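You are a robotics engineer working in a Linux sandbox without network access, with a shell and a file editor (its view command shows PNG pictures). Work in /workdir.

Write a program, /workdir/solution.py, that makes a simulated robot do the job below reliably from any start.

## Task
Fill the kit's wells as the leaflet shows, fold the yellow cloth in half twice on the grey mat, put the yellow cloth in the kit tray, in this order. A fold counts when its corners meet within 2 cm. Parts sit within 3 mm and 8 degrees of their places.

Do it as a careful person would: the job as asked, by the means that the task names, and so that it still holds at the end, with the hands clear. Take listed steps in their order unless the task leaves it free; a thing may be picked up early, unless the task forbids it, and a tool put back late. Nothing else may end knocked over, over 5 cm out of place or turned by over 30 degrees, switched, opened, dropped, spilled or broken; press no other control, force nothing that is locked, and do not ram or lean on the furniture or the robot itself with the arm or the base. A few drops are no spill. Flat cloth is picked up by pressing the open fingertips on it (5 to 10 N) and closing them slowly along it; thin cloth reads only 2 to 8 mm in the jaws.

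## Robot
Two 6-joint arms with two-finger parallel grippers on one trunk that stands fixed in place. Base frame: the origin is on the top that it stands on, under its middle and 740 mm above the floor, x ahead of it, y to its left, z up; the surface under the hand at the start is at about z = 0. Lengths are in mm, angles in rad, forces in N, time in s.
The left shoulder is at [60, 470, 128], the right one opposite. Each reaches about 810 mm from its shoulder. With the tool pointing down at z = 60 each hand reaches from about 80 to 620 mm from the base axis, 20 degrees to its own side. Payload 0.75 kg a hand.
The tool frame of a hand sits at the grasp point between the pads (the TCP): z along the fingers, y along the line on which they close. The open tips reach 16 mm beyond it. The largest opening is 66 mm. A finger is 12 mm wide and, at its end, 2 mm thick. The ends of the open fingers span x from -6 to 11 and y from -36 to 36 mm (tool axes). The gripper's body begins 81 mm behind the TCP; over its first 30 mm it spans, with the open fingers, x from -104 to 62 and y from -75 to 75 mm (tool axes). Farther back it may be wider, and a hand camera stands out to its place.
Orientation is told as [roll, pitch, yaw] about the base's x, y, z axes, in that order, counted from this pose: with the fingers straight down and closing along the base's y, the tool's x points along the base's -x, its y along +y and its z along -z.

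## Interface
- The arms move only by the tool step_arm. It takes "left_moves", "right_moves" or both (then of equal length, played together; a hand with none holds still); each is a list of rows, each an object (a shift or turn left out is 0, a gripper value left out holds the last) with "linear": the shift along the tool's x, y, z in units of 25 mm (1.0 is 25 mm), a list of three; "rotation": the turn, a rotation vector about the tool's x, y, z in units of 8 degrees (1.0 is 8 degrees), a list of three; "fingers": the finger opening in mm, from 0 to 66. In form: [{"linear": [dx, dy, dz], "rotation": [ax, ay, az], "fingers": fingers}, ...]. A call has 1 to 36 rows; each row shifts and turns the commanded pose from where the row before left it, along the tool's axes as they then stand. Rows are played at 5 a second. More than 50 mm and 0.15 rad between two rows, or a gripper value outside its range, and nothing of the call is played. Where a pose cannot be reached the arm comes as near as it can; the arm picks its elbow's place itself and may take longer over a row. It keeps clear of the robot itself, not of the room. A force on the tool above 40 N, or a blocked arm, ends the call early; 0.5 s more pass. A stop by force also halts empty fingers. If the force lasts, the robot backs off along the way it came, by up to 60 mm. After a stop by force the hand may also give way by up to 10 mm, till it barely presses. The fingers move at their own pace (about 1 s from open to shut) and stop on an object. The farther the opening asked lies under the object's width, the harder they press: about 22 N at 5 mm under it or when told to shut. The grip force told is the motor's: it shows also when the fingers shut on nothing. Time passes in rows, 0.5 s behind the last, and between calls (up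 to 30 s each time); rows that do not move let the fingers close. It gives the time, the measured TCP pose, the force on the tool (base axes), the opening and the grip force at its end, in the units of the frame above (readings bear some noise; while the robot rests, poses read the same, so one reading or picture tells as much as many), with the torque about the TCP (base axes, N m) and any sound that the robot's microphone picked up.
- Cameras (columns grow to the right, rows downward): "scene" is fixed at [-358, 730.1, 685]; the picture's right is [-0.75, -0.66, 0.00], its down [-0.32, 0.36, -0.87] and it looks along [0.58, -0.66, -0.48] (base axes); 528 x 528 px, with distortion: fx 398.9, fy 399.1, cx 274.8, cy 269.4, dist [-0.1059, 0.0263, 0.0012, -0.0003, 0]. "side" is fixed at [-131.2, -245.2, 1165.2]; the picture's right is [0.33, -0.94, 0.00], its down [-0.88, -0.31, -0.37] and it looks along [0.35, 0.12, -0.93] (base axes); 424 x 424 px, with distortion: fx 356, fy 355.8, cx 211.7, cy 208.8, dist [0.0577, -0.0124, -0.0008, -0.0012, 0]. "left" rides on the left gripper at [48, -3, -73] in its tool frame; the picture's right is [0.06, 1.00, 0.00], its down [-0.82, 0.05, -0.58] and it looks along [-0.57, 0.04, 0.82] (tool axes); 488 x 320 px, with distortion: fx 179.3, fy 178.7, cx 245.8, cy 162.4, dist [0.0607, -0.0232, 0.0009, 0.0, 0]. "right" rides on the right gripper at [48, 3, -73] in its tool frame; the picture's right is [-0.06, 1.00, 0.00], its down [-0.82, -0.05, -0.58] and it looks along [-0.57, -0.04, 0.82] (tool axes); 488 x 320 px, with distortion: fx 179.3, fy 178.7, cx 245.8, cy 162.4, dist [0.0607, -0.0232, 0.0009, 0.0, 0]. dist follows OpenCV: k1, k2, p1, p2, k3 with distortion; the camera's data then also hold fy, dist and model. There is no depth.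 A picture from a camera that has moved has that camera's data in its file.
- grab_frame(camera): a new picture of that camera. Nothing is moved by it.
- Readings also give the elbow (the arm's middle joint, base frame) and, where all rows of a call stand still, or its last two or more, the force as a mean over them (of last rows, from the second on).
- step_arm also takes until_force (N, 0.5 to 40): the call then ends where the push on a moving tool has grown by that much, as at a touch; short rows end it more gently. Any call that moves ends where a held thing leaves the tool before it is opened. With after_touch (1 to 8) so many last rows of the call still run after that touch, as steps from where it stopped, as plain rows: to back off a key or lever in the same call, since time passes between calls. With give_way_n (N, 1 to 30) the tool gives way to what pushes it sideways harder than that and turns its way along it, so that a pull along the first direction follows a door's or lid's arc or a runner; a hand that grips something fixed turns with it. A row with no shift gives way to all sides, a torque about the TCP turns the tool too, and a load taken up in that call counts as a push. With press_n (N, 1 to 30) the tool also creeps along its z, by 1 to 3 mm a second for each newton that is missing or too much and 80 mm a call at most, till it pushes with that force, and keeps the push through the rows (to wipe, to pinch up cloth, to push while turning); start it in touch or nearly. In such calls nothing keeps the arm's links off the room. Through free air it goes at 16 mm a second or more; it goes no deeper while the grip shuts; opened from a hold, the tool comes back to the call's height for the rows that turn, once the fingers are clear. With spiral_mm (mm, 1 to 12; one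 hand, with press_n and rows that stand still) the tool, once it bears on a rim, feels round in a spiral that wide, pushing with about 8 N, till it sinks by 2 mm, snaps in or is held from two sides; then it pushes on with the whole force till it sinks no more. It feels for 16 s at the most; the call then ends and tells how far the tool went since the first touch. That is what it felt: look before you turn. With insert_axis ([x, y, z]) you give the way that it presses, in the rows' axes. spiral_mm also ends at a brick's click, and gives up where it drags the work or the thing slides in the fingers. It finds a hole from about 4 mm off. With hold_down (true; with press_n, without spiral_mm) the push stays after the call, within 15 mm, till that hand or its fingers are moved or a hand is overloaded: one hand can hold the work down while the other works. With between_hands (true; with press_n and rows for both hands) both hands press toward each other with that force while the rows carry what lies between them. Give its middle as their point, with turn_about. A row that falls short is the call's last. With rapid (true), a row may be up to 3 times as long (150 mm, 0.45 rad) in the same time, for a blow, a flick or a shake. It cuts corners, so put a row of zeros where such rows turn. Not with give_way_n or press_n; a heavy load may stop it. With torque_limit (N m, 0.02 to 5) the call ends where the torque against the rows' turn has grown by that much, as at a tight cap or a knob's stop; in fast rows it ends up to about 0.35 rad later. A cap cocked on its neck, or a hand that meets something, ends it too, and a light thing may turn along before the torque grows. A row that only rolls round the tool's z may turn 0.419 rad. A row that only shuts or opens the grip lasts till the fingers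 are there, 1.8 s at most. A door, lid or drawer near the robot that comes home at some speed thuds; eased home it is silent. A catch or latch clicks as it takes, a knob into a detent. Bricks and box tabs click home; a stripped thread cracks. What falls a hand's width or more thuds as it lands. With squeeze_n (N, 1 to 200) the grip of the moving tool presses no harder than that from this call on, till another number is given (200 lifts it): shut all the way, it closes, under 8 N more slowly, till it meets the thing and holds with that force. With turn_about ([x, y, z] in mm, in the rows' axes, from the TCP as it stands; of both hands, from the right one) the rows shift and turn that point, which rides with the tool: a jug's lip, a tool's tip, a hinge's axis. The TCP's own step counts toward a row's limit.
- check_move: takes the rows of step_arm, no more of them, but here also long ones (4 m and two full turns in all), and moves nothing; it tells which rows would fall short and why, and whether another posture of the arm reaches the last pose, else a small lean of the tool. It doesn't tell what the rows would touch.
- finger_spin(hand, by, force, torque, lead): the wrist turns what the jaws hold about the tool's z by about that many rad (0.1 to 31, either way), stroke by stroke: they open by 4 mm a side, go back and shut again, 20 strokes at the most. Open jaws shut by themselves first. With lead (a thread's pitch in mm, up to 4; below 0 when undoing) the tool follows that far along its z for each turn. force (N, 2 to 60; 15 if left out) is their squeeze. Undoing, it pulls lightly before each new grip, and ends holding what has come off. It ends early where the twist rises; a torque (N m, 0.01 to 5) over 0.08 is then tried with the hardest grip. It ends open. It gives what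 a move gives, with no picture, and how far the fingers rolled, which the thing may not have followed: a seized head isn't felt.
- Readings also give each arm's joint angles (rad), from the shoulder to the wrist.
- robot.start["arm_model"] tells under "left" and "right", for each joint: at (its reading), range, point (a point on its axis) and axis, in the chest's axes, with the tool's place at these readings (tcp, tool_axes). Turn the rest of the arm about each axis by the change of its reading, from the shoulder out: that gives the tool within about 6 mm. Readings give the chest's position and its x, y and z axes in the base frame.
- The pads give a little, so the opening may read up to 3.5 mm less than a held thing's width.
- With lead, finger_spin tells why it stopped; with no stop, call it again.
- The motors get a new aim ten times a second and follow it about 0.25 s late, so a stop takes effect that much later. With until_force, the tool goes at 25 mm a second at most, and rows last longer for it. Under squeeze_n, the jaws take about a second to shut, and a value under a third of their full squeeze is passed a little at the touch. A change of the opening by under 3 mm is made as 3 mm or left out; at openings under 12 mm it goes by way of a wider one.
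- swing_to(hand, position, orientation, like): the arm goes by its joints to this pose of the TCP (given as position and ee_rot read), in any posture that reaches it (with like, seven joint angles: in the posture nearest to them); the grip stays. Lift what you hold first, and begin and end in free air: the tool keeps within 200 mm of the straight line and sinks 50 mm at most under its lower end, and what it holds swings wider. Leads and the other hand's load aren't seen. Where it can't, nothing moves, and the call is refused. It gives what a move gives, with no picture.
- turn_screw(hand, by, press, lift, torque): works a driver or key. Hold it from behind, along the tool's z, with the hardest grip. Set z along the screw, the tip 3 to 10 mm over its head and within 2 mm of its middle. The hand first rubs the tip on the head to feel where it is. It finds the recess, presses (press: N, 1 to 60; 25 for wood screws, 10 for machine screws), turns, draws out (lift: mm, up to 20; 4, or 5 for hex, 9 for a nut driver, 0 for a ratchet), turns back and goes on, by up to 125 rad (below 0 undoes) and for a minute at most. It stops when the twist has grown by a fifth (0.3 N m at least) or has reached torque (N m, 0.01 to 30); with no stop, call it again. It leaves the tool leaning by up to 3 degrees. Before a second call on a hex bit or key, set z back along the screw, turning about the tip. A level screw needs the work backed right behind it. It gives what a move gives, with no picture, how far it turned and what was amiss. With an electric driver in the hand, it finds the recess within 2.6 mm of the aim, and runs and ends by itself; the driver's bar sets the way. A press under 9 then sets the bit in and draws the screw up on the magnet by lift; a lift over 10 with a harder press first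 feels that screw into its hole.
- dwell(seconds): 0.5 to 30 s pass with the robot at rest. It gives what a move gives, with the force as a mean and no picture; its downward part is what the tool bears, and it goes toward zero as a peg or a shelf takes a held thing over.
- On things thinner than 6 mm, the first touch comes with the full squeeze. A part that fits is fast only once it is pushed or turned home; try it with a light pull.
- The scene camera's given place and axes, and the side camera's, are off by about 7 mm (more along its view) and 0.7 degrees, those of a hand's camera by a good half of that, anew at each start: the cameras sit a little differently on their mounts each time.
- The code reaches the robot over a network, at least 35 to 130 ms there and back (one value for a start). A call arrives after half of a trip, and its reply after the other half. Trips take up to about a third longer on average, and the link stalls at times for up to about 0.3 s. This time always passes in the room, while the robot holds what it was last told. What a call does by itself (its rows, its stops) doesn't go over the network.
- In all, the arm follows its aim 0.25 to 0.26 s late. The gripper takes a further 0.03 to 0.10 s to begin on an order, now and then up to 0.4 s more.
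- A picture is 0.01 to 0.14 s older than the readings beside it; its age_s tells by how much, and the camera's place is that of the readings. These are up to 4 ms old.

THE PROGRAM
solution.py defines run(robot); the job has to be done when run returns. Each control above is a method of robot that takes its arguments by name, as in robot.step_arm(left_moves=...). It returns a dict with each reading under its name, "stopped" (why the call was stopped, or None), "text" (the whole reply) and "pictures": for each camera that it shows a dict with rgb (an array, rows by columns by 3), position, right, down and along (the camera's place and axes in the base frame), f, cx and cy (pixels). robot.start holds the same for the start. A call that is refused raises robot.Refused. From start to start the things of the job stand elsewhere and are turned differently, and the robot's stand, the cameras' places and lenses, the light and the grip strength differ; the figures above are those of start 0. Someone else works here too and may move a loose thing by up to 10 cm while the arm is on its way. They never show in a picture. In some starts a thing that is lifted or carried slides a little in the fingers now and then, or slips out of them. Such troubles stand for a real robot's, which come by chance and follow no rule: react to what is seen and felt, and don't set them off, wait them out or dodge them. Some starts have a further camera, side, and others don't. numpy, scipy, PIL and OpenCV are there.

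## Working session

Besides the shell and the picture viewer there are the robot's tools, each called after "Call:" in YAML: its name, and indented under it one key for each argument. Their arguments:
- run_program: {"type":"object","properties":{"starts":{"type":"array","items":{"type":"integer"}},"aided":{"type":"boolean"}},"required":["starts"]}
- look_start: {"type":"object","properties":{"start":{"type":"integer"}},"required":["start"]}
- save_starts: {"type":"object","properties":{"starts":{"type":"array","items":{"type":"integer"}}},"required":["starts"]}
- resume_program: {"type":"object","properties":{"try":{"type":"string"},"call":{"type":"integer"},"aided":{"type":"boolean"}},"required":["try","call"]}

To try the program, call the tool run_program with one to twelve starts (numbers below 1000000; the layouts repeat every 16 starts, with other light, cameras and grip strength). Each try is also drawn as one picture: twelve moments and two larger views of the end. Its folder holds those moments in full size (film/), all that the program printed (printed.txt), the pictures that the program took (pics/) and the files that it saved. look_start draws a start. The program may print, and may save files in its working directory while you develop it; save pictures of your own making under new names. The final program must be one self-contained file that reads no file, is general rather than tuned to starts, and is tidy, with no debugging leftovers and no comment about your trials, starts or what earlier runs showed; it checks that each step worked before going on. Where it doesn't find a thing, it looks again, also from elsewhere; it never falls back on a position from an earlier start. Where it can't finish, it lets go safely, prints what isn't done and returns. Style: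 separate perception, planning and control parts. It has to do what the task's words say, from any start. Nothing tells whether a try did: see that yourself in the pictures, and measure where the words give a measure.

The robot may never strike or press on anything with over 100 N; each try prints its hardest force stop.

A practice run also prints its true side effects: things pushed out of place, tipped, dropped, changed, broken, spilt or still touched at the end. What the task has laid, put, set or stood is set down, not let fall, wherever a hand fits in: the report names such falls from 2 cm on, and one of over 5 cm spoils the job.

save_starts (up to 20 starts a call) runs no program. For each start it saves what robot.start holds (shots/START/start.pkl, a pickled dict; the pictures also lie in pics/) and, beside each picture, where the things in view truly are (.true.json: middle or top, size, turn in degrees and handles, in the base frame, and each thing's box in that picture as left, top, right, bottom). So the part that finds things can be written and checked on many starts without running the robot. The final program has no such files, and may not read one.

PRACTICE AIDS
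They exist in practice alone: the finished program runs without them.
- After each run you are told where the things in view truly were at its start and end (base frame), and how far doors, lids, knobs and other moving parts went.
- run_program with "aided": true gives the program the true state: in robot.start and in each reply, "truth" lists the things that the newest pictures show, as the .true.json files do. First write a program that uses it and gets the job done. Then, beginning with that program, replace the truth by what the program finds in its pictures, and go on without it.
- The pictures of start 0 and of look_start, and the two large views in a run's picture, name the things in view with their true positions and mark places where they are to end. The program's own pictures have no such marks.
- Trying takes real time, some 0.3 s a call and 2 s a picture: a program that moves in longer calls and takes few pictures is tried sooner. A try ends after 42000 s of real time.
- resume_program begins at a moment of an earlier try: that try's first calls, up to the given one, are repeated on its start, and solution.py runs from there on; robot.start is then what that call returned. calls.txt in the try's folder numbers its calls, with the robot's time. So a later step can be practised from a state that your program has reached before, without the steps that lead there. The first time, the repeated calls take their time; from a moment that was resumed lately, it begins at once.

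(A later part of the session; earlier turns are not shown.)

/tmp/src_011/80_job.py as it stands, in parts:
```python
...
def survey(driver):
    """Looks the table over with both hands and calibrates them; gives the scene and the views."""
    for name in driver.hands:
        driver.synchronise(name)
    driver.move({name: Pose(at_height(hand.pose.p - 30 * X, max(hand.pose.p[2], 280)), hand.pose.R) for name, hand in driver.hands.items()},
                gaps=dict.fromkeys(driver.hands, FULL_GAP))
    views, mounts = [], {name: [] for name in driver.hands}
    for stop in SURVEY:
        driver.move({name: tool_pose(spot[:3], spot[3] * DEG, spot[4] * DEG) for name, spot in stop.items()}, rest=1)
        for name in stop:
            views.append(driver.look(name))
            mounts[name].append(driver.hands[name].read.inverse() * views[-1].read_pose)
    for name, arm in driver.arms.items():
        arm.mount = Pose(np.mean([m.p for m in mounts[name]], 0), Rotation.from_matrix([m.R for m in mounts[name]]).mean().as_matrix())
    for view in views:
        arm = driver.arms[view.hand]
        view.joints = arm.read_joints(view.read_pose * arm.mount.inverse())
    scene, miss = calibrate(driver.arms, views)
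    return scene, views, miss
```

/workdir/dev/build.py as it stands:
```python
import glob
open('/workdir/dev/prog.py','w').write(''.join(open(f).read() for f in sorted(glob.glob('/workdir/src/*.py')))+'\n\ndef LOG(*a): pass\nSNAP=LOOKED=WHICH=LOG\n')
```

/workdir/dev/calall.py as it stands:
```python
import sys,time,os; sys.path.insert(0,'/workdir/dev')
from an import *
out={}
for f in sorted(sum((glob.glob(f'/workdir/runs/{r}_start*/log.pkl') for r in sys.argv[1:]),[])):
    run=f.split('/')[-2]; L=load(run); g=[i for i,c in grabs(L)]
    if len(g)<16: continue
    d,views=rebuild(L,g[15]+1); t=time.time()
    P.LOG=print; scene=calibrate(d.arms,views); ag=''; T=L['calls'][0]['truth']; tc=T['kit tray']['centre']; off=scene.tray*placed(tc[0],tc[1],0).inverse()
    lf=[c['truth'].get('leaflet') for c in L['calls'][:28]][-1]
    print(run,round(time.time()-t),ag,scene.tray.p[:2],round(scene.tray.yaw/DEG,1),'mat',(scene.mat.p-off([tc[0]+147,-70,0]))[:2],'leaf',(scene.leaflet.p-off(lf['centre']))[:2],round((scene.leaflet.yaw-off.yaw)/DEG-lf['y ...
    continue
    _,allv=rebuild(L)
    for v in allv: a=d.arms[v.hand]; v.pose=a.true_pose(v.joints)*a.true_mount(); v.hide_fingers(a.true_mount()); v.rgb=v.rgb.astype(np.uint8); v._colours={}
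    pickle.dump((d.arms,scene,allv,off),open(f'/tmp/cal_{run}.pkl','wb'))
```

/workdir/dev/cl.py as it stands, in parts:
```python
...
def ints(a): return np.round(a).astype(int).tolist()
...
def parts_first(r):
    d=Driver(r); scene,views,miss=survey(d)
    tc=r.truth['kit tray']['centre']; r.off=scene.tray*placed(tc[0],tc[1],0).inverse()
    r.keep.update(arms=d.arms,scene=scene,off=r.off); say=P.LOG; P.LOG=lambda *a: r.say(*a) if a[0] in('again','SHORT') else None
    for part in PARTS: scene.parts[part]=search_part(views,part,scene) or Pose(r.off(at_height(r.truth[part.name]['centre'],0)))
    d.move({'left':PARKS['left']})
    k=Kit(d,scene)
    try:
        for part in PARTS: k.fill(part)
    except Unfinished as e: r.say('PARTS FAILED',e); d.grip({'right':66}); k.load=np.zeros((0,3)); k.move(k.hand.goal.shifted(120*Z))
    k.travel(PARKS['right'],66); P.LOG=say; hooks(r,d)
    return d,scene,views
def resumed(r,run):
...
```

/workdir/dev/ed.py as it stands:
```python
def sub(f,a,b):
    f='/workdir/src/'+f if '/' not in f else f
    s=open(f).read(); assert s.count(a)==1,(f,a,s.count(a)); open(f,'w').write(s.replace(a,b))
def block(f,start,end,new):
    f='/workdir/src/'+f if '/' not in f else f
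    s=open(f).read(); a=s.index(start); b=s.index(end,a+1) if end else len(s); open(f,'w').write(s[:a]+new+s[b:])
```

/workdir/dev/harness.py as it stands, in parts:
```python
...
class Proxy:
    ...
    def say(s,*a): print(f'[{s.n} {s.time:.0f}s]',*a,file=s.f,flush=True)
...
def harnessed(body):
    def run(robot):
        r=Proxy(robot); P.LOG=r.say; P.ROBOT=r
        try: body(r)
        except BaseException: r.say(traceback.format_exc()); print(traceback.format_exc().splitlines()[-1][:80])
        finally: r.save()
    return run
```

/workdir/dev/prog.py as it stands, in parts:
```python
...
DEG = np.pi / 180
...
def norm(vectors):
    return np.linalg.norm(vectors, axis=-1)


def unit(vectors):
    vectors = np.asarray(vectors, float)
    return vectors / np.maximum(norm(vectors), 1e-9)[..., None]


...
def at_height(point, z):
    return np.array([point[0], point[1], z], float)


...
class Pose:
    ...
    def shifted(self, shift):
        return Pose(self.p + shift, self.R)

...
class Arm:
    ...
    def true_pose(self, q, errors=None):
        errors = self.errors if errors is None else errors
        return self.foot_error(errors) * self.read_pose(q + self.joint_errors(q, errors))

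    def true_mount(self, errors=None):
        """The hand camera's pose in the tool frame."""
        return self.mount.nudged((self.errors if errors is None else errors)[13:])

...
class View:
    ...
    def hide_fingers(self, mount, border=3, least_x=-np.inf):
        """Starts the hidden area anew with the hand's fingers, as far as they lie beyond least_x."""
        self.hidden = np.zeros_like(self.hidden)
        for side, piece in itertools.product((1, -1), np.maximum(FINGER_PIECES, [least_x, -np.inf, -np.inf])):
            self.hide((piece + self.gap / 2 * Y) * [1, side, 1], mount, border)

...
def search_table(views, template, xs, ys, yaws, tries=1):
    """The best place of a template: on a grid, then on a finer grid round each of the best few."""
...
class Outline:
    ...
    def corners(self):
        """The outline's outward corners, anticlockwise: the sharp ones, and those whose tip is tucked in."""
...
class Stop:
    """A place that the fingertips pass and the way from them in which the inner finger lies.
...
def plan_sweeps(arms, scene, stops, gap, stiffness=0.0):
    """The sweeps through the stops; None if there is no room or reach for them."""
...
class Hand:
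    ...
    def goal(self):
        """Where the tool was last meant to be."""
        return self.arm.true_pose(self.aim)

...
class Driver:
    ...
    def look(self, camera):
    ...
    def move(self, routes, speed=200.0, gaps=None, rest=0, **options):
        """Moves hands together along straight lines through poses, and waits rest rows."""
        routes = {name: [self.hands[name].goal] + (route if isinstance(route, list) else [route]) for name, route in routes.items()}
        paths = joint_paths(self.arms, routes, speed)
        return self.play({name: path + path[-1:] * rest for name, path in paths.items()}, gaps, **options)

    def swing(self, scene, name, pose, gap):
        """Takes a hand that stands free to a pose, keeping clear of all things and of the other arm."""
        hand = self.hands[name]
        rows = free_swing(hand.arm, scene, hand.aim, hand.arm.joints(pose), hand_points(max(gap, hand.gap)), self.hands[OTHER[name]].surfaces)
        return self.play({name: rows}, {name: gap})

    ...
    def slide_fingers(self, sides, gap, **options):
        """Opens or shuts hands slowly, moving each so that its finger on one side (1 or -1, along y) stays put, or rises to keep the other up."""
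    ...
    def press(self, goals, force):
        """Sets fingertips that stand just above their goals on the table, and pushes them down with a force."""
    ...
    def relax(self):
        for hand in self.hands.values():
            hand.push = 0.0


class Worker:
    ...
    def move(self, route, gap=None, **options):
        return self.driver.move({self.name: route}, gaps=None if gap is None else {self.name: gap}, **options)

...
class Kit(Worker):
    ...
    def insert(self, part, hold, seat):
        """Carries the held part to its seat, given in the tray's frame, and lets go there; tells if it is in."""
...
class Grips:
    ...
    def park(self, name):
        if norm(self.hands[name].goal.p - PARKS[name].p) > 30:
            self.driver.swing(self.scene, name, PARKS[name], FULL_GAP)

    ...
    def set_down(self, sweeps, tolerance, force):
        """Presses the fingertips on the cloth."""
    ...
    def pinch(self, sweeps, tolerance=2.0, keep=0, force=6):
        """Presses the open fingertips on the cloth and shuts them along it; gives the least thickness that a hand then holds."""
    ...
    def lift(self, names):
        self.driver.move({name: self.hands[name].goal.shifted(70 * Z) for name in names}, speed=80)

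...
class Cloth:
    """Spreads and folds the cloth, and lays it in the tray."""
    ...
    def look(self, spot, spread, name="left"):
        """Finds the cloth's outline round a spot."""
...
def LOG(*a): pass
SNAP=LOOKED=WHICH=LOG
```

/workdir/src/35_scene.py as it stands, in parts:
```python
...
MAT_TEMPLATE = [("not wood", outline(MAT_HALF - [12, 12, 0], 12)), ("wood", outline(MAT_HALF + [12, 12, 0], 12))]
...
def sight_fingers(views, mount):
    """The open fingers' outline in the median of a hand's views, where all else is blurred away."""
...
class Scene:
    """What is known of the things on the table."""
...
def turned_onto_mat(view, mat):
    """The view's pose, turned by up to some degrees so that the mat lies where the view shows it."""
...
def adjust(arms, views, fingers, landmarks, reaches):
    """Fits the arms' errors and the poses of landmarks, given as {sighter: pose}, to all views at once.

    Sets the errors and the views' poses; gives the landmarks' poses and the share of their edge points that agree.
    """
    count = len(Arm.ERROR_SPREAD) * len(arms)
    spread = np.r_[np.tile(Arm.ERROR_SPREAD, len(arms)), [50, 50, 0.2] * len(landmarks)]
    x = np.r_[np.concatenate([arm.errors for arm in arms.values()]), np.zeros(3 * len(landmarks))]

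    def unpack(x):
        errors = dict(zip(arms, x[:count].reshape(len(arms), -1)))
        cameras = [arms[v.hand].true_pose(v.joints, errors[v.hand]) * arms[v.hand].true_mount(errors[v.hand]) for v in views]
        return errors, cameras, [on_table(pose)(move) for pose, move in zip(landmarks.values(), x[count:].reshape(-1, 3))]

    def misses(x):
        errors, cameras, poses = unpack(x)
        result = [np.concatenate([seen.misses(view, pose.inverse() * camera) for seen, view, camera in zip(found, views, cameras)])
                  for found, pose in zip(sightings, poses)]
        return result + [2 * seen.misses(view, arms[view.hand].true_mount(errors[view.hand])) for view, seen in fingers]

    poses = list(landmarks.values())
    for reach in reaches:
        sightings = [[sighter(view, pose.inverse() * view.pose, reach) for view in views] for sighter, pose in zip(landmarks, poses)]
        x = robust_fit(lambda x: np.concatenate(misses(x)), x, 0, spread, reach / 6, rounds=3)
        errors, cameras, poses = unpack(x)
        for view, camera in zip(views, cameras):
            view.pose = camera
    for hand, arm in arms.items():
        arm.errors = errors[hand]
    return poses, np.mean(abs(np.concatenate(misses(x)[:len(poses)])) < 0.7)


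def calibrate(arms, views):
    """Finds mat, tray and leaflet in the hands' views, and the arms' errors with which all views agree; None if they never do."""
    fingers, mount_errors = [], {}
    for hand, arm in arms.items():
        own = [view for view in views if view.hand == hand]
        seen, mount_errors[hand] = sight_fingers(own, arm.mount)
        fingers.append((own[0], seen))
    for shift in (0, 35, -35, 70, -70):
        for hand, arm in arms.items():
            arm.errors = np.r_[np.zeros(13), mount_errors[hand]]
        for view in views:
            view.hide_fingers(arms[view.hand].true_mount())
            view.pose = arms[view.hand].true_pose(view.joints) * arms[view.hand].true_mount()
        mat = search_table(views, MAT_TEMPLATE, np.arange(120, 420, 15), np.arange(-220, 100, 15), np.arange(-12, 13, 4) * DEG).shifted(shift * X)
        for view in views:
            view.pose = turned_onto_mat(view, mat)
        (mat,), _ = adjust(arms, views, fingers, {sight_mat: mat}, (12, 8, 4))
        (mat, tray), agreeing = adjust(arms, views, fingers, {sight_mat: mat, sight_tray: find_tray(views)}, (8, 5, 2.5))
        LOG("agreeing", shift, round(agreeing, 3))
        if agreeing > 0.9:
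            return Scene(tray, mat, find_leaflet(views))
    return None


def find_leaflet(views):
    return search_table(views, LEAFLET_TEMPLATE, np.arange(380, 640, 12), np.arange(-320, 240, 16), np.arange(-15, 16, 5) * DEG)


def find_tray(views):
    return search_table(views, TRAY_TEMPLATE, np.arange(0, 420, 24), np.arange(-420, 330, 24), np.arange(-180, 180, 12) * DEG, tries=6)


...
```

```bash
cd /workdir; python3 - <<'E'
import sys; sys.path.insert(0,'dev')
from ed import *
f='src/35_scene.py'
sub(f,'''the share of their edge points that agree.
''','''how many of their edge points agree.
''')
sub(f,'''np.mean(abs(np.concatenate(misses(x)[:len(poses)])) < 0.7)''','''int((abs(np.concatenate(misses(x)[:len(poses)])) < 0.7).sum())''')
block(f,'def calibrate(arms, views):','def find_leaflet','''def set_errors(arms, views, errors):
    """Gives the arms these errors, and their views the poses that follow."""
    for hand, arm in arms.items():
        arm.errors = errors[hand]
    for view in views:
        view.pose = arms[view.hand].true_pose(view.joints) * arms[view.hand].true_mount()
        view.hide_fingers(arms[view.hand].true_mount())


def calibrate(arms, views):
    """Finds mat, tray and leaflet in the hands' views, and the arms' errors with which all views agree; None if they don't."""
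    fingers, first_errors, fits = [], {}, []
    for hand, arm in arms.items():
        own = [view for view in views if view.hand == hand]
        seen, twist = sight_fingers(own, arm.mount)
        fingers.append((own[0], seen))
        first_errors[hand] = np.r_[np.zeros(13), twist]
    set_errors(arms, views, first_errors)
    guess = search_table(views, MAT_TEMPLATE, np.arange(120, 420, 15), np.arange(-220, 100, 15), np.arange(-12, 13, 4) * DEG)
    for mat in (guess.shifted(shift * X) for shift in (0, 40, -40)):
        set_errors(arms, views, first_errors)
        for view in views:
            view.pose = turned_onto_mat(view, mat)
        (mat,), agreeing = adjust(arms, views, fingers, {sight_mat: mat}, (12, 8, 4))
        fits.append((agreeing, mat, {hand: arm.errors for hand, arm in arms.items()}))
    LOG("mats", [(fit[0], round(fit[1].p[0])) for fit in fits])
    _, mat, errors = max(fits, key=lambda fit: fit[0])
    set_errors(arms, views, errors)
    (mat, tray), agreeing = adjust(arms, views, fingers, {sight_mat: mat, sight_tray: find_tray(views)}, (8, 5, 2.5))
    LOG("agreeing", agreeing)
    return Scene(tray, mat, find_leaflet(views)) if agreeing > 1500 else None


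''')
sub(f,'''        errors, cameras, poses = unpack(x)
        for view, camera in zip(views, cameras):
            view.pose = camera
    for hand, arm in arms.items():
        arm.errors = errors[hand]
''','''        errors, _, poses = unpack(x)
        set_errors(arms, views, errors)
''')
sub('dev/calall.py',"T=L['calls'][0]['truth']","T=L['calls'][min(40,len(L['calls'])-1)]['truth']")
E
python3 dev/build.py; (python3 dev/calall.py 025 024 > /tmp/a.txt 2>&1 & python3 dev/calall.py 018 019 > /tmp/b.txt 2>&1; wait); cat /tmp/a.txt /tmp/b.txt | paste - - - | cut -c1-200
```

```text
mats [(386, 276), (386, 276), (384, 276)]	agreeing 2445	024_start45 18  [ 130.5 -219. ] 0.2 mat [-0.4 -0.1] leaf [ 1.4 -1.8] 0.1
mats [(346, 268), (349, 270), (251, 275)]	agreeing 2691	024_start46 15  [ 120.8 -220. ] -0.7 mat [ 0.1 -0.7] leaf [0.9 0.9] 0.4
mats [(377, 268), (377, 269), (377, 268)]	agreeing 2616	024_start48 19  [ 123.8 -220. ] 0.4 mat [ 0.  -0.8] leaf [0.3 0.9] 0.2
mats [(341, 271), (307, 273), (323, 269)]	agreeing 2684	024_start49 18  [ 124.8 -219.7] -0.3 mat [-0.7 -0.4] leaf [ 0.3 -1.9] 0.3
mats [(388, 270), (390, 270), (389, 270)]	agreeing 2636	024_start50 19  [ 122.5 -220.6] -0.8 mat [-0.2 -0.6] leaf [2.2 1.5] 1.3
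mats [(368, 271), (367, 271), (366, 270)]	agreeing 2597	024_start51 18  [ 124.4 -223.3] -0.2 mat [-0.2 -0.3] leaf [ 1.3 -0.7] 0.7
mats [(371, 273), (371, 274), (333, 260)]	agreeing 2594	024_start52 15  [ 128.2 -220.5] 0.1 mat [-0.2 -0.6] leaf [0.9 1.5] 0.7
mats [(355, 268), (360, 269), (289, 246)]	agreeing 2515	024_start54 17  [ 124.2 -221.2] 0.5 mat [ 0.1 -0.7] leaf [ 0.8 -0.4] 0.2
mats [(403, 276), (401, 276), (334, 258)]	agreeing 2576	024_start55 18  [ 130.1 -217.2] 0.2 mat [ 0.3 -0.7] leaf [ 2.3 -1.8] 0.6
mats [(327, 220), (330, 220), (329, 220)]	agreeing 2442	025_start56 17  [  73.6 -219.5] 0.0 mat [-0.5 -0.8] leaf [ 0.2 -1. ] 0.5
mats [(393, 268), (394, 268), (390, 268)]	agreeing 2810	025_start57 17  [ 119.5 -217.5] -0.2 mat [ 0.  -1.2] leaf [-0.  -0.9] 1.0
mats [(383, 273), (381, 273), (328, 256)]	agreeing 2499	025_start58 19  [ 125.3 -219.6] -0.4 mat [ 0.4 -0.7] leaf [ 2.4 -0.8] -0.4
mats [(362, 272), (360, 273), (304, 254)]	agreeing 2648	025_start59 20  [ 125.1 -220.7] -0.3 mat [ 0.3 -0.5] leaf [0.1 0.9] 0.3
mats [(322, 260), (410, 280), (133, 199)]	agreeing 2633	025_start60 20  [ 134.4 -217. ] 0.0 mat [ 0.  -0.8] leaf [ 0.2 -1.2] 0.3
mats [(392, 276), (395, 276), (321, 261)]	agreeing 2591	025_start61 19  [ 131.4 -219. ] 0.2 mat [-0.5 -0.4] leaf [ 0.9 -0.8] 0.3
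mats [(360, 270), (360, 270), (285, 271)]	agreeing 2714	025_start62 20  [ 120.9 -220.2] -0.7 mat [-0.2 -0.9] leaf [ 0.9 -2. ] 0.7
mats [(366, 271), (370, 272), (196, 243)]	agreeing 2544	025_start63 19  [ 124.9 -217.9] -0.2 mat [ 0.4 -0.3] leaf [0.8 0.1] -0.5
mats [(397, 268), (397, 269), (397, 268)]	agreeing 2582	025_start64 18  [ 124.1 -219.7] 0.4 mat [-0.1 -0.5] leaf [1.5 0.6] 0.5
mats [(374, 271), (373, 271), (325, 268)]	agreeing 2619	018_start32 17  [ 124.8 -220.1] 0.4 mat [ 0.6 -0.8] leaf [ 2.2 -0.5] 0.9
mats [(326, 271), (306, 272), (312, 271)]	agreeing 2485	018_start33 17  [ 125.5 -220.1] -0.4 mat [-0.3 -0.6] leaf [-0.4 -1.3] 0.4
mats [(376, 270), (371, 270), (377, 270)]	agreeing 2515	018_start34 19  [ 122.2 -220.9] -0.9 mat [-0.1 -0.3] leaf [2.  0.4] 1.0
mats [(364, 271), (364, 271), (367, 271)]	agreeing 2396	018_start35 18  [ 124.  -223.7] -0.2 mat [-0.2 -0.4] leaf [0.6 1. ] 0.3
mats [(355, 273), (354, 273), (354, 273)]	agreeing 2456	018_start36 19  [ 127.6 -221.4] 0.1 mat [-0.2 -0.3] leaf [0.5 2.9] 0.7
mats [(369, 274), (373, 274), (369, 273)]	agreeing 2685	018_start37 18  [ 125.5 -221.1] -0.2 mat [ 0.3 -0.3] leaf [ 2.2 -1.7] 0.7
mats [(369, 269), (369, 269), (305, 261)]	agreeing 2422	018_start38 17  [ 124.  -220.8] 0.5 mat [ 0.3 -0.4] leaf [ 0.9 -0.6] 0.0
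mats [(391, 276), (390, 277), (327, 256)]	agreeing 2613	018_start39 18  [ 129.3 -217.7] 0.2 mat [ 0.2 -0.6] leaf [ 1.  -1.1] 0.3
mats [(328, 219), (333, 220), (331, 219)]	agreeing 2387	018_start40 15  [  72.8 -219.9] 0.2 mat [ 0.9 -1. ] leaf [ 1.3 -1.6] 0.4
mats [(370, 268), (371, 269), (324, 267)]	agreeing 2736	018_start41 18  [ 119.9 -218.4] -0.3 mat [-0.1 -0.9] leaf [ 0.5 -0.4] 0.6
mats [(385, 274), (377, 274), (331, 256)]	agreeing 2678	018_start42 18  [ 125.6 -218.1] -0.5 mat [-0.3 -0.6] leaf [ 2.  -0.4] -0.1
mats [(349, 273), (349, 273), (300, 253)]	agreeing 2602	018_start43 20  [ 125.6 -220.9] -0.2 mat [ 0.7 -0.3] leaf [ 1.3 -0.7] 0.0
mats [(368, 271), (369, 271), (365, 271)]	agreeing 2628	019_start32 20  [ 124.8 -220.2] 0.4 mat [ 0.5 -0.8] leaf [1.2 2.3] 0.5
mats [(320, 271), (325, 273), (322, 271)]	agreeing 2469	019_start33 20  [ 125.4 -220.1] -0.4 mat [-0.3 -0.6] leaf [-0.3 -1.4] 0.4
mats [(378, 270), (377, 270), (380, 270)]	agreeing 2509	019_start34 20  [ 122.2 -220.9] -0.8 mat [-0.1 -0.3] leaf [ 2.1 -1. ] 0.5
mats [(364, 270), (363, 271), (365, 270)]	agreeing 2412	019_start35 19  [ 123.8 -223.5] -0.1 mat [-0.1 -0.5] leaf [ 1.6 -0.8] 0.3
mats [(352, 273), (352, 273), (328, 271)]	agreeing 2472	019_start36 19  [ 127.5 -221.5] 0.1 mat [-0.1 -0.3] leaf [0.6 0.7] 0.6
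mats [(366, 274), (366, 274), (303, 252)]	agreeing 2721	019_start37 18  [ 125.5 -221. ] -0.2 mat [ 0.3 -0.3] leaf [2.2 0.3] 1.3
mats [(368, 269), (369, 269), (302, 260)]	agreeing 2407	019_start38 17  [ 124.1 -220.7] 0.5 mat [ 0.2 -0.5] leaf [ 1.7 -2.6] 0.2
mats [(389, 276), (393, 277), (302, 259)]	agreeing 2578	019_start39 15  [ 129.3 -217.7] 0.2 mat [ 0.4 -0.7] leaf [ 2.  -1.1] 0.7
mats [(331, 219), (331, 219), (338, 219)]	agreeing 2361	019_start40 16  [  72.8 -219.6] 0.1 mat [ 0.2 -0.8] leaf [-0.5 -1.3] -0.1
mats [(365, 268), (367, 268), (328, 269)]	agreeing 2715	019_start41 16  [ 119.9 -218.4] -0.3 mat [-0. -1.] leaf [0.6 0.2] 0.6
mats [(386, 274), (376, 274), (334, 256)]	agreeing 2664	019_start42 16  [ 125.7 -218.2] -0.5 mat [-0.2 -0.7] leaf [1.1 0.6] -0.8
mats [(349, 273), (349, 273), (298, 253)]	agreeing 2661	019_start43 16  [ 125.5 -220.7] -0.2 mat [ 0.6 -0.3] leaf [ 1.4 -1.7] 0.2
```

```bash
cd /workdir; python3 - <<'E'
import sys; sys.path.insert(0,'dev')
from ed import *
sub('src/80_job.py','''    scene, miss = calibrate(driver.arms, views)
    return scene, views, miss''','''    return calibrate(driver.arms, views), views''')
sub('dev/cl.py','scene,views,miss=survey(d)','scene,views=survey(d)')
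E
python3 dev/build.py; cat exps/028.py; grep -n "RESULT1\|LOOK fold1" runs/025_start62/log.txt | head -3
cat > exps/029.py <<'E'
import sys; sys.path.insert(0,'/workdir/dev')
from cl import *
def body(r):
    d,scene,views=resumed(r,'025_start62')
    c=Cloth(d,scene,views); g=c.grips; g.park('right')
    def now(): d.look('scene'); return r.off(r.corners())
    C=now(); r.say('corners',C)
    ends=C[:,1]>C[:,1].mean(); a,b=C[~ends].mean(0),C[ends].mean(0); u=unit((b-a)*[1,1,0]); v=np.cross(u,Z); sign=np.where(ends,-1,1)
    order=np.lexsort((C[:,2],ends)); r.say('order: right bottom, right top, left bottom, left top',order)
    def moved(C0): C=now(); return ints(((C-C0)@u*sign)[order]),ints(((C-C0)@v)[order])
    first=C
    for gap,force,across in ((44,2,72),(44,6,72),(62,2,72),(62,6,72),(44,0,72),(44,12,72),(30,3,72),(44,3,120),(44,3,25),(62,3,100)):
        C0=now(); mid=at_height(C0.mean(0),0)+across*v
        sw=plan_sweeps(d.arms,scene,{'left':[Stop(mid,u)]},gap)
        d.swing(scene,'left',sw['left'].poses[0].shifted(60*Z),gap) if C0 is not None and norm(d.hands['left'].goal.p-mid)>150 else d.move({'left':sw['left'].poses[0].shifted(40*Z)},gaps={'left':gap})
        g.pinch(sw,2,0,force); m1=moved(C0); P.SNAP('pinch',None,('left',))
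        h=d.hands['left']; low=h.goal; d.move({'left':low.shifted(35*Z)},speed=60,rest=1); m2=moved(C0)
        d.move({'left':low.shifted(3*Z)},speed=60); d.press({'left':sw['left'].poses[0]},force)
        d.slide_fingers({'left':0},66); d.relax(); d.move({'left':h.goal.shifted(40*Z)},speed=80)
        r.say('RES',gap,force,across,'pinch',m1,'lift',m2,'left over',moved(first))
    for force,across,way in ((3,40,-v),(8,40,-v),(3,72,u)):
        C0=now(); mid=at_height(C0.mean(0),0)+across*v+(90*u if way is u else 0)
        sw=plan_sweeps(d.arms,scene,{'left':[Stop(mid,u),Stop(mid+25*way,u)]},0)
        d.move({'left':sw['left'].poses[0].shifted(40*Z)},gaps={'left':0},rest=3)
        g.set_down(sw,3,force); d.move({'left':sw['left'].poses[1]},speed=40); d.relax(); g.lift(sw)
        r.say('SLIDE',force,across,way,moved(C0))
    c.look(at_height(C.mean(0),0),90)
run=harnessed(body)
E
cp exps/029.py solution.py
```

```text
import sys; sys.path.insert(0,'/workdir/dev')
from f2 import *
def body(r):
    d,scene,views=resumed(r,'025_start62')
    c=Cloth(d,scene,views); c.look(np.array([200,80,0]),90)
    a,b=[((34,6,0),(36,8,74)),((18,6,1),(36,8,40)),((34,6,0,68),(36,8,40)),((20,6,1,60),(26,8,74))][RUN%4]
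    r.say('VARIANT',a,b)
    if fold2(r,c,*a): stow(r,c,*b,right=not a[2])
run=harnessed(body)
45:[241 350s] LOOK fold1 4 [[134, 225, 3], [133, -68, 3], [137, -70, 3], [132, 228, 2]] [4, 4, 293, 295, 296, 298] 0.52 12.0 | seen 49 [147, 295, 149, 298] 1 5 MB 338
46:[241 350s] RESULT1 [4, 4]
```

Call:
resume_program:
  try: "025_start62"
  call: 241
  aided: true

```text
start 62: the program ran to its end; ended at 353 s after 6 calls; force stops 0; side effects: none; picture: runs/029_start62/film.png
truly, at the start (base frame, mm): swab tube middle [343.0, -132.0, 42.0], turned 14.0 degrees; air blower middle [367.0, -382.0, 49.0], turned 29.0 degrees; dust brush middle [375.0, -299.0, 35.0], turned 90.0 degrees; spray bottle middle [348.0, -453.0, 51.0], turned 174.0 degrees; putty jar middle [326.0, -239.0, 23.0], turned -9.0 degrees; yellow cloth middle [129.0, 65.0, 21.0], its own corners [[45.0, 128.0, 8.0], [110.0, 61.0, 1.0], [87.0, 5.0, 12.0], [231.0, 154.0, 1.0]], 30% lying open; grey mat top [272.0, -70.0, 0.0], turned -90.0 degrees; kit tray top [93.0, -220.0, 4.0], turned -90.0 degrees; kit tray middle [125.0, -220.0, 15.0], turned -90.0 degrees; scrap tray middle [237.0, 685.0, 12.0], turned -90.0 degrees; leaflet middle [436.0, 860.0, 133.0], turned -90.0 degrees; new charging board middle [107.0, 700.0, 15.0], turned -90.0 degrees; parts board middle [107.0, 700.0, 7.0], turned -90.0 degrees
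truly, at the end (base frame, mm): swab tube middle [225.0, -278.0, 46.0], turned 14.0 degrees; air blower middle [225.0, -230.0, 53.0], turned 73.0 degrees; dust brush middle [225.0, -320.0, 39.0], turned 104.0 degrees; spray bottle middle [226.0, -121.0, 55.0], turned -127.0 degrees; putty jar middle [227.0, -175.0, 27.0], turned 5.0 degrees; yellow cloth middle [202.0, 81.0, 2.0], its own corners [[133.0, 225.0, 3.0], [135.0, -68.0, 3.0], [139.0, -70.0, 3.0], [131.0, 228.0, 2.0]], 52% lying open; grey mat top [272.0, -70.0, 0.0], turned -90.0 degrees; kit tray top [93.0, -220.0, 4.0], turned -90.0 degrees; kit tray middle [125.0, -220.0, 15.0], turned -90.0 degrees; leaflet middle [519.0, -31.0, 133.0], turned -90.0 degrees
IndexError: index 0 is out of bounds for axis 0 with size 0
```

```bash
cd /workdir; cat runs/029_start62/log.txt | cut -c1-220
```

```text
[5 353s] corners [[134.3 224.7   3. ]
 [132.7 -68.3   3. ]
 [136.7 -70.4   3. ]
 [132.3 227.7   2. ]]
[5 353s] order: right bottom, right top, left bottom, left top [1 2 3 0]
[6 353s] Traceback (most recent call last):
  File "/workdir/dev/harness.py", line 29, in run
    try: body(r)
         ~~~~^^^
  File "solution.py", line 14, in body
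    sw=plan_sweeps(d.arms,scene,{'left':[Stop(mid,u)]},gap)
  File "/workdir/dev/prog.py", line 1323, in plan_sweeps
    if not is_clear_between(arms, scene, sweeps):
           ~~~~~~~~~~~~~~~~^^^^^^^^^^^^^^^^^^^^^
  File "/workdir/dev/prog.py", line 1310, in is_clear_between
    paths = joint_paths(arms, {name: sweep.poses for name, sweep in sweeps.items()}, 200)
  File "/workdir/dev/prog.py", line 1009, in joint_paths
    pace[[0, -1]] = 0.5
    ~~~~^^^^^^^^^
IndexError: index 0 is out of bounds for axis 0 with size 0

[6 353s] real 11
```

```bash
cd /workdir; sed -i "s/{'left':\[Stop(mid,u)\]}/{'left':[Stop(mid,u),Stop(mid+35*Z,u)]}/; s/order=np.lexsort((C\[:,2\],ends))/order=np.array([2,1,3,0])/" exps/029.py; cp exps/029.py solution.py
```

```text
(no output)
```

Call:
resume_program:
  try: "025_start62"
  call: 241
  aided: true

```text
start 62: the program ran to its end; ended at 651 s after 211 calls; force stops 0; side effects: none; picture: runs/030_start62/film.png
truly, at the start (base frame, mm): swab tube middle [343.0, -132.0, 42.0], turned 14.0 degrees; air blower middle [367.0, -382.0, 49.0], turned 29.0 degrees; dust brush middle [375.0, -299.0, 35.0], turned 90.0 degrees; spray bottle middle [348.0, -453.0, 51.0], turned 174.0 degrees; putty jar middle [326.0, -239.0, 23.0], turned -9.0 degrees; yellow cloth middle [129.0, 65.0, 21.0], its own corners [[45.0, 128.0, 8.0], [110.0, 61.0, 1.0], [87.0, 5.0, 12.0], [231.0, 154.0, 1.0]], 30% lying open; grey mat top [272.0, -70.0, 0.0], turned -90.0 degrees; kit tray top [93.0, -220.0, 4.0], turned -90.0 degrees; kit tray middle [125.0, -220.0, 15.0], turned -90.0 degrees; scrap tray middle [237.0, 685.0, 12.0], turned -90.0 degrees; leaflet middle [436.0, 860.0, 133.0], turned -90.0 degrees; new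 charging board middle [107.0, 700.0, 15.0], turned -90.0 degrees; parts board middle [107.0, 700.0, 7.0], turned -90.0 degrees
truly, at the end (base frame, mm): swab tube middle [225.0, -278.0, 46.0], turned 14.0 degrees; air blower middle [225.0, -230.0, 53.0], turned 73.0 degrees; dust brush middle [225.0, -320.0, 39.0], turned 104.0 degrees; spray bottle middle [226.0, -121.0, 55.0], turned -127.0 degrees; putty jar middle [227.0, -175.0, 27.0], turned 5.0 degrees; yellow cloth middle [182.0, 80.0, 3.0], its own corners [[100.0, 215.0, 2.0], [142.0, -72.0, 3.0], [144.0, -82.0, 3.0], [98.0, 212.0, 2.0]], 49% lying open; grey mat top [272.0, -70.0, 0.0], turned -90.0 degrees; kit tray top [93.0, -220.0, 4.0], turned -90.0 degrees; kit tray middle [125.0, -220.0, 15.0], turned -90.0 degrees; leaflet middle [519.0, -31.0, 133.0], turned -90.0 degrees
```

```bash
cd /workdir; cat runs/030_start62/log.txt | cut -c1-220
```

```text
[5 353s] corners [[134.3 224.7   3. ]
 [132.7 -68.3   3. ]
 [136.7 -70.4   3. ]
 [132.3 227.7   2. ]]
[5 353s] order: right bottom, right top, left bottom, left top [2 1 3 0]
[10 361s] touch left [-1.1 -0.   2.7] [-0.8 -0.5  8.1]
[12 369s] pinched l [ 1.2 -0.1  2.6] 6N gap 2.5
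[18 373s] touch left [0.2 0.3 2.7] [ 0.4 -2.2  9.3]
[22 386s] RES 44 2 72 pinch ([3, 14, 6, 15], [1, 4, 2, 2]) lift ([3, 24, 4, 20], [1, -1, 2, -3]) left over ([8, 25, -7, 11], [1, -5, -2, -11])
[27 391s] touch left [0.2 0.5 2.7] [-0.2  3.7  7.5]
[29 394s] STOP stopped in row 3 (left hand): the held thing left the tool; the commanded pose is now the measured one
[30 400s] pinched l [-0.1 -0.6  2.7] 6N gap 4.9
[36 404s] touch left [ 2.1 -2.7  3.9] [ 2.6 -1.5  6.6]
[40 411s] RES 44 6 72 pinch ([14, 14, 16, 16], [2, 1, -1, -3]) lift ([23, 24, 29, 28], [-1, 0, -5, -6]) left over ([31, 46, 13, 30], [3, -1, -10, -20])
[45 416s] touch left [ 0.2 -0.8  2.7] [-0.2 -2.7 13.1]
[47 425s] pinched l [-0.2  0.7  2.7] 11N gap 5.0
[53 429s] touch left [ 0.6 -1.   2.6] [-0.9  0.7  9.5]
[57 435s] RES 62 2 72 pinch ([15, 8, 26, 23], [10, 8, 2, 1]) lift ([24, 17, 33, 27], [2, 3, 3, 3]) left over ([22, 26, 15, 21], [1, 3, -12, -18])
[62 440s] touch left [ 0.2 -0.2  2.6] [ 0.6 -0.5 10.1]
[64 444s] pinched l [-0.2  0.1  2.5] 12N gap 9.0
[70 448s] touch left [-0.6 -0.5  2.8] [-0.1  0.8  8.4]
[74 454s] RES 62 6 72 pinch ([19, 19, 18, 18], [4, 4, 3, 3]) lift ([20, 25, 16, 17], [4, 1, 2, 3]) left over ([17, 24, 5, 11], [4, 5, -12, -17])
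[79 459s] touch left [ 0.4 -0.1  2.6] [-0.5 -2.2  9.2]
[81 463s] pinched l [-0.3  0.   2.6] 8N gap 8.5
[87 467s] touch left [2.1 0.5 3. ] [0.4 0.6 7.7]
[91 489s] RES 44 0 72 pinch ([6, 10, 6, 14], [1, 5, 4, 1]) lift ([6, 17, 6, 16], [0, -2, 3, -1]) left over ([11, 27, -5, 12], [2, 1, -12, -21])
[96 494s] touch left [-0.2 -1.1  2.6] [-0.3  0.2  8.8]
[98 500s] pinched l [0.3 0.9 2.5] 12N gap 2.2
[104 504s] touch left [ 0.6 -1.6  3.2] [0.1 0.1 9.7]
[108 510s] RES 44 12 72 pinch ([13, 13, 23, 19], [-4, -2, -10, -6]) lift ([19, 20, 29, 25], [-4, -2, -11, -8]) left over ([7, 18, 37, 36], [0, 2, -13, -16])
[113 514s] touch left [ 0.2 -0.2  3.4] [ 0.9 -0.4  7.4]
[115 518s] pinched l [-0.3  0.2  3.1] 6N gap 2.4
[121 523s] touch left [-0.3 -0.6  3. ] [1.  0.6 8.8]
[125 529s] RES 30 3 72 pinch ([2, 4, 0, 0], [0, 2, 0, 0]) lift ([7, 10, 2, 0], [-3, -1, -1, -1]) left over ([-10, 1, 49, 45], [-3, -2, -9, -12])
[130 534s] touch left [ 1.5 -2.6  3.5] [ 1.3 -1.2  5.5]
[132 538s] pinched l [-1.3  2.5  3.1] 8N gap 3.6
[138 542s] touch left [ 1.6 -2.2  3.8] [ 2.  -2.4  6.1]
[142 565s] RES 44 3 120 pinch ([2, 1, 0, 1], [19, 19, 0, 3]) lift ([4, 3, 3, 3], [33, 31, 3, 6]) left over ([-11, -1, 49, 45], [24, 25, -9, -9])
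[147 570s] touch left [ 0.8 -0.4  2.8] [ 1.1 -0.8  8. ]
[149 574s] pinched l [-0.8  0.2  2.8] 8N gap 3.4
[155 578s] touch left [-0.8  0.2  3.1] [-0.4  1.2  8.5]
[159 585s] RES 44 3 25 pinch ([16, 20, 19, 18], [-14, -13, -8, -9]) lift ([26, 31, 22, 21], [-22, -20, -12, -13]) left over ([-21, -12, 35, 31], [28, 29, -10, -11])
[164 590s] touch left [1.2 0.4 2.8] [-0.6 -2.5  9.4]
[166 599s] pinched l [-1.1 -0.6  2.8] 8N gap 4.3
[172 603s] touch left [0.8 0.7 3.1] [-0.4  2.3  9.4]
[176 610s] RES 62 3 100 pinch ([9, 9, 2, 4], [22, 20, 8, 10]) lift ([17, 18, 5, 6], [24, 22, 9, 10]) left over ([-21, -9, 33, 30], [35, 36, -18, -17])
[181 615s] touch left [-0.4 -1.   2.7] [ 1.2 -1.7 11.7]
[185 619s] SLIDE 3 40 [-1. -0.  0.] ([-1, -4, -5, -5], [-9, -9, -5, -5])
[190 624s] touch left [ 0.5 -0.8  2.9] [ 1.3 -0.2  6.6]
[194 629s] SLIDE 8 40 [-1. -0.  0.] ([1, 0, -2, -4], [-14, -14, -6, -6])
[199 639s] touch left [ 0.3 -0.6  2.7] [-1.3 -0.5 13. ]
[203 644s] SLIDE 3 72 [-0.  1. -0.] ([8, 8, -10, -11], [-7, -6, -5, -6])
[211 651s] LOOK heap 4 [[101, 215, 2], [140, -72, 3], [142, -82, 3], [99, 212, 2]] [4, 10, 287, 290, 298, 300] 0.49 19.0 | seen 46 [138, 274, 151, 303] 7 14 MB 203
[211 651s] real 2308
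```

```bash
cd /workdir
grep -h "fold1 hang\|fold2 hang\|stow. hang\|fold2 land\|stow. land\|fold1 land\|RESULT" runs/025_start5[789]/log.txt runs/025_start6[23]/log.txt | cut -c1-200; grep -h "LOOK" runs/025_start63/log.txt runs/025_start62/log.txt runs/025_start58/log.txt | cut -c1-200
```

```text
[206 322s] fold1 hang [[87, 233, 17], [86, -60, 13], [103, -65, 12], [90, 225, 17]] [[98, 204, 148], [98, -47, 144]] [2.3, 2.9]
[210 326s] fold1 land [[132, 232, 3], [135, -63, 14], [137, -69, 4], [133, 226, 2]] [[266, 206, 7], [264, -45, 8]] [2.3, 2.9]
[222 344s] RESULT1 [6, 12]
[242 383s] fold2 hang [[135, -46, 14], [131, -89, 26], [181, -24, 1], [178, -20, 1]] [[258, -81, 146], [151, -83, 144]] [3.5, 2.3]
[247 390s] fold2 land [[139, -40, 1], [124, -26, 11], [182, -22, 1], [183, -14, 4]] [[259, 85, 9], [151, 86, 10]] [4.3, 2.6]
[259 413s] RESULT2 hands 2 [10, 21, 37, 40, 49, 50] [[-16, -10, 1], [21, -4, 1], [22, 6, 1], [-27, 7, 6]] flat 50
[246 391s] fold1 hang [[58, 229, 18], [78, -62, 18], [95, -66, 15], [74, 224, 14]] [[94, 203, 146], [97, -43, 147]] [2.2, 2.2]
[250 395s] fold1 land [[131, 231, 3], [135, -64, 12], [141, -71, 1], [134, 227, 1]] [[265, 203, 6], [266, -44, 7]] [2.2, 2.2]
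[262 413s] RESULT1 [4, 14]
[276 436s] fold2 hang [[139, -57, 15], [151, -91, 15], [154, -83, 6], [143, -64, 10]] [[297, 406, 213], [205, -84, 149]] [66.0, 4.6]
[280 442s] fold2 land [[130, -26, 1], [149, -39, 16], [151, -40, 7], [139, -34, 1]] [[297, 406, 213], [209, 85, 12]] [66.0, 4.7]
[292 458s] RESULT2 hands 1 [10, 11, 16, 19, 26, 26] [[-12, 8, 1], [-4, 1, 1], [10, -6, 7], [7, -3, 16]] flat 26
[307 482s] stow2 hang [[133, -84, 12], [156, -91, 23], [192, 38, 1], [172, 43, 1]] [[294, 407, 212], [209, -82, 149]] [66.0, 7.9]
[311 488s] stow2 land [[122, -31, 1], [148, -32, 36], [193, 38, 1], [172, 44, 1]] [[294, 407, 212], [203, 74, 7]] [66.0, 7.9]
[323 502s] RESULT3 v2 tray False [22, 44, 86, 90, 90, 99] [[-37, -36, 1], [34, 33, 1], [13, 39, 1], [-11, -36, 36]] flat 99
[229 364s] fold1 hang [[95, 222, 3], [103, -74, 21], [102, -58, 14], [97, 233, 34]] [[98, 206, 151], [97, -48, 147]] [2.5, 2.5]
[233 368s] fold1 land [[114, 218, 1], [137, -78, 3], [141, -61, 1], [152, 233, 1]] [[266, 206, 6], [265, -46, 7]] [2.5, 2.3]
[245 385s] RESULT1 [18, 41]
[301 486s] fold2 hang [[162, -82, 1], [161, -76, 3], [139, -57, 2], [178, 95, 1]] [[294, 407, 214], [201, -85, 143]] [65.8, 2.3]
[305 491s] fold2 land [[131, -39, 2], [149, -50, 4], [138, -51, 3], [175, 96, 2]] [[294, 407, 214], [206, 85, 10]] [65.8, 2.3]
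[318 507s] RESULT2 hands 1 [13, 20, 22, 134, 141, 151] [[24, 104, 1], [-16, -24, 2], [1, -35, 3], [-8, -44, 3]] flat 151
[225 329s] fold1 hang [[89, 226, 17], [97, -66, 15], [99, -67, 10], [92, 229, 15]] [[97, 208, 147], [99, -45, 145]] [2.8, 2.1]
[229 334s] fold1 land [[134, 225, 3], [133, -68, 3], [137, -70, 3], [132, 228, 2]] [[265, 205, 7], [265, -45, 7]] [2.8, 2.1]
[241 350s] RESULT1 [4, 4]
[257 383s] fold2 hang [[137, -60, 13], [135, -86, 15], [143, -90, 2], [143, -62, 8]] [[257, -82, 146], [148, -84, 143]] [3.6, 3.9]
[262 389s] fold2 land [[128, -29, 1], [138, -46, 8], [140, -52, 6], [132, -44, 1]] [[259, 85, 10], [151, 86, 10]] [4.5, 5.2]
[274 412s] RESULT2 hands 2 [8, 10, 12, 15, 16, 25] [[-6, 12, 1], [-2, -2, 1], [6, -9, 6], [1, 0, 8]] flat 25
[287 434s] stow2 hang [[140, -47, 13], [136, -81, 6], [138, -80, 4], [146, -50, 10]] [[298, 409, 213], [201, -89, 142]] [65.9, 2.9]
[291 439s] stow2 land [[129, -32, 1], [141, -60, 9], [138, -56, 4], [142, -36, 1]] [[298, 409, 213], [205, 74, 8]] [65.9, 3.1]
[303 454s] RESULT3 v2 tray False [5, 14, 20, 23, 25, 28] [[-8, 13, 1], [5, 9, 1], [1, -10, 5], [2, -12, 9]] flat 27
[315 484s] stow3 hang [[28, -276, 5], [56, -344, 31], [121, -268, 6], [116, -137, 5]] [[300, 409, 213], [88, -322, 143]] [65.9, 2.1]
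[318 488s] stow3 land [[23, -264, 13], [42, -265, 9], [123, -268, 10], [123, -145, 5]] [[300, 409, 213], [90, -157, 14]] [65.9, 2.1]
[329 498s] RESULT3 v3 tray True [19, 82, 100, 124, 146, 155] [[45, 91, 5], [-36, -30, 8], [46, -33, 11], [-54, -28, 13]] flat 155
[234 350s] fold1 hang [[98, 229, 12], [89, -67, 14], [99, -66, 10], [100, 222, 14]] [[96, 207, 148], [97, -46, 143]] [2.7, 2.7]
[238 354s] fold1 land [[129, 225, 2], [136, -72, 11], [137, -71, 5], [135, 222, 1]] [[264, 205, 7], [265, -45, 8]] [3.0, 2.7]
[250 368s] RESULT1 [7, 7]
[291 444s] fold2 hang [[132, -81, 11], [141, -89, 6], [141, -78, 4], [144, -71, 10]] [[256, -81, 148], [146, -87, 140]] [3.3, 2.7]
[296 450s] fold2 land [[121, -27, 1], [133, -46, 11], [129, -44, 5], [136, -42, 1]] [[261, 85, 11], [153, 86, 9]] [3.6, 2.7]
[309 468s] RESULT2 hands 2 [7, 8, 11, 19, 21, 24] [[-9, 12, 1], [6, -2, 1], [0, -5, 4], [4, -6, 11]] flat 22
[323 495s] stow3 hang [[136, 8, 2], [172, -116, 28], [139, -6, 1], [151, 0, 1]] [[296, 407, 208], [206, -84, 140]] [66.0, 2.4]
[325 498s] stow3 land [[131, 40, 1], [141, -18, 51], [139, -2, 4], [151, 0, 1]] [[296, 407, 208], [205, 76, 11]] [66.0, 2.4]
[337 512s] RESULT3 v3 tray False [13, 42, 44, 48, 53, 74] [[-8, 34, 1], [12, -5, 1], [-1, -7, 3], [-2, -22, 49]] flat 56
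[124 154s] LOOK heap 4 [[73, 124, 11], [152, 93, 1], [165, 46, 38], [206, 196, 1]] [61, 85, 116, 124, 152, 160] 0.26 65.0 | seen 24 [142, 153, 157, 166] 18 49 MB 313
[145 188s] LOOK open 4 [[175, 307, 1], [168, 129, 16], [453, 113, 1], [404, 380, 1]] [179, 240, 272, 286, 338, 345] 0.74 32.0 | seen 73 [292, 280, 299, 183] 20 14 MB 318
[161 216s] LOOK open 4 [[118, 247, 1], [242, -10, 14], [498, 103, 1], [379, 360, 1]] [281, 284, 284, 286, 395, 406] 0.95 14.0 | seen 91 [290, 275, 290, 290] 3 4 MB 319
[188 267s] LOOK open 4 [[139, 298, 1], [124, 13, 1], [371, 10, 1], [369, 296, 2]] [230, 247, 285, 286, 369, 375] 0.83 30.0 | seen 80 [230, 286, 263, 296] 7 15 MB 328
[217 320s] LOOK open 4 [[117, 322, 1], [113, 24, 6], [381, 30, 1], [367, 302, 1]] [252, 268, 272, 298, 377, 394] 0.89 26.0 | seen 87 [268, 288, 264, 299] 1 3 MB 334
[250 368s] LOOK fold1 4 [[129, 225, 1], [136, -72, 11], [137, -71, 4], [135, 222, 1]] [7, 7, 293, 294, 296, 297] 0.51 13.0 | seen 49 [147, 294, 150, 299] 2 4 MB 341
[275 413s] LOOK fold2 4 [[126, 215, 2], [140, -65, 12], [138, -65, 5], [134, 218, 2]] [7, 9, 280, 281, 283, 283] 0.49 16.0 | seen 47 [149, 283, 147, 289] 2 5 MB 344
[309 468s] LOOK fold2 4 [[118, -8, 1], [130, -26, 11], [126, -25, 4], [132, -22, 1]] [7, 8, 11, 19, 21, 24] 0.25 25.0 | seen 25 [157, 150, 148, 149] 2 8 MB 349
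[337 512s] LOOK stow3 4 [[131, 39, 1], [136, -17, 49], [138, -2, 3], [151, 0, 1]] [13, 42, 44, 48, 53, 74] 0.18 73.0 | seen 18 [158, 91, 133, 134] 14 24 MB 356
[114 144s] LOOK heap 4 [[45, 129, 8], [109, 61, 1], [86, 5, 12], [231, 152, 1]] [62, 94, 130, 153, 188, 208] 0.3 64.0 | seen 28 [190, 93, 202, 194] 20 45 MB 313
[136 178s] LOOK open 4 [[149, 267, 1], [132, 92, 14], [416, 46, 1], [402, 324, 1]] [177, 259, 279, 288, 347, 357] 0.77 52.0 | seen 74 [288, 291, 304, 182] 22 10 MB 317
[152 199s] LOOK open 4 [[94, 186, 1], [192, -43, 14], [423, 45, 1], [347, 321, 1]] [248, 250, 286, 287, 358, 396] 0.89 28.0 | seen 84 [288, 264, 275, 283] 12 17 MB 319
[179 249s] LOOK open 4 [[124, 286, 1], [119, 28, 1], [360, 17, 1], [371, 309, 1]] [241, 248, 258, 292, 358, 378] 0.81 27.0 | seen 78 [236, 297, 252, 283] 2 9 MB 326
[206 296s] LOOK open 4 [[92, 309, 1], [92, 16, 1], [386, 27, 1], [326, 309, 2]] [234, 289, 293, 294, 375, 407] 0.92 20.0 | seen 89 [279, 292, 263, 294] 1 5 MB 333
[241 350s] LOOK fold1 4 [[134, 225, 3], [133, -68, 3], [137, -70, 3], [132, 228, 2]] [4, 4, 293, 295, 296, 298] 0.52 12.0 | seen 49 [147, 295, 149, 298] 1 5 MB 338
[274 412s] LOOK fold2 4 [[137, -20, 1], [145, -32, 8], [150, -42, 6], [142, -34, 1]] [8, 10, 12, 15, 16, 25] 0.27 20.0 | seen 26 [156, 147, 151, 156] 3 7 MB 344
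[303 454s] LOOK stow2 4 [[129, -33, 1], [140, -58, 9], [139, -56, 5], [142, -37, 1]] [5, 14, 20, 23, 25, 28] 0.26 23.0 | seen 25 [159, 147, 147, 148] 5 11 MB 349
[329 498s] LOOK stow3 4 [[23, -264, 13], [41, -266, 8], [123, -269, 11], [123, -145, 5]] [19, 82, 100, 124, 146, 155] 0.24 50.0 | seen 22 [155, 176, 129, 129] 28 17 MB 355
[120 151s] LOOK heap 4 [[82, 158, 14], [122, 85, 1], [70, 63, 7], [247, 115, 1]] [57, 84, 96, 129, 172, 185] 0.23 64.0 | seen 19 [182, 169, 52, 139] 46 29 MB 312
[143 189s] LOOK open 4 [[212, 329, 1], [160, 187, 7], [346, 119, 10], [452, 369, 1]] [151, 199, 244, 250, 272, 344] 0.62 30.0 | seen 59 [236, 292, 278, 153] 26 6 MB 317
[172 247s] LOOK open 4 [[366, 254, 1], [295, 25, 1], [149, 25, 21], [179, 302, 6]] [147, 194, 239, 279, 300, 316] 0.59 31.0 | seen 55 [138, 253, 240, 303] 13 18 MB 323
[199 297s] LOOK open 4 [[168, 280, 3], [185, 44, 2], [323, -28, 21], [362, 251, 1]] [156, 197, 237, 272, 282, 345] 0.65 39.0 | seen 61 [180, 273, 214, 283] 7 12 MB 331
[229 358s] LOOK open 4 [[100, 288, 1], [138, -5, 9], [385, 22, 1], [337, 305, 2]] [238, 249, 287, 295, 368, 390] 0.87 29.0 | seen 83 [255, 283, 264, 297] 4 5 MB 334
[262 413s] LOOK fold1 4 [[131, 230, 3], [136, -64, 12], [142, -71, 1], [133, 227, 1]] [4, 14, 291, 294, 298, 301] 0.52 14.0 | seen 48 [146, 291, 150, 300] 2 4 MB 339
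[292 458s] LOOK fold2 4 [[132, -19, 1], [151, -29, 16], [154, -32, 7], [140, -26, 1]] [10, 11, 16, 19, 26, 26] 0.27 28.0 | seen 24 [163, 139, 146, 149] 5 9 MB 345
[323 502s] LOOK stow2 4 [[122, -31, 1], [148, -31, 36], [193, 38, 1], [172, 44, 1]] [22, 44, 86, 90, 90, 99] 0.21 62.0 | seen 19 [146, 123, 132, 144] 11 15 MB 349
```

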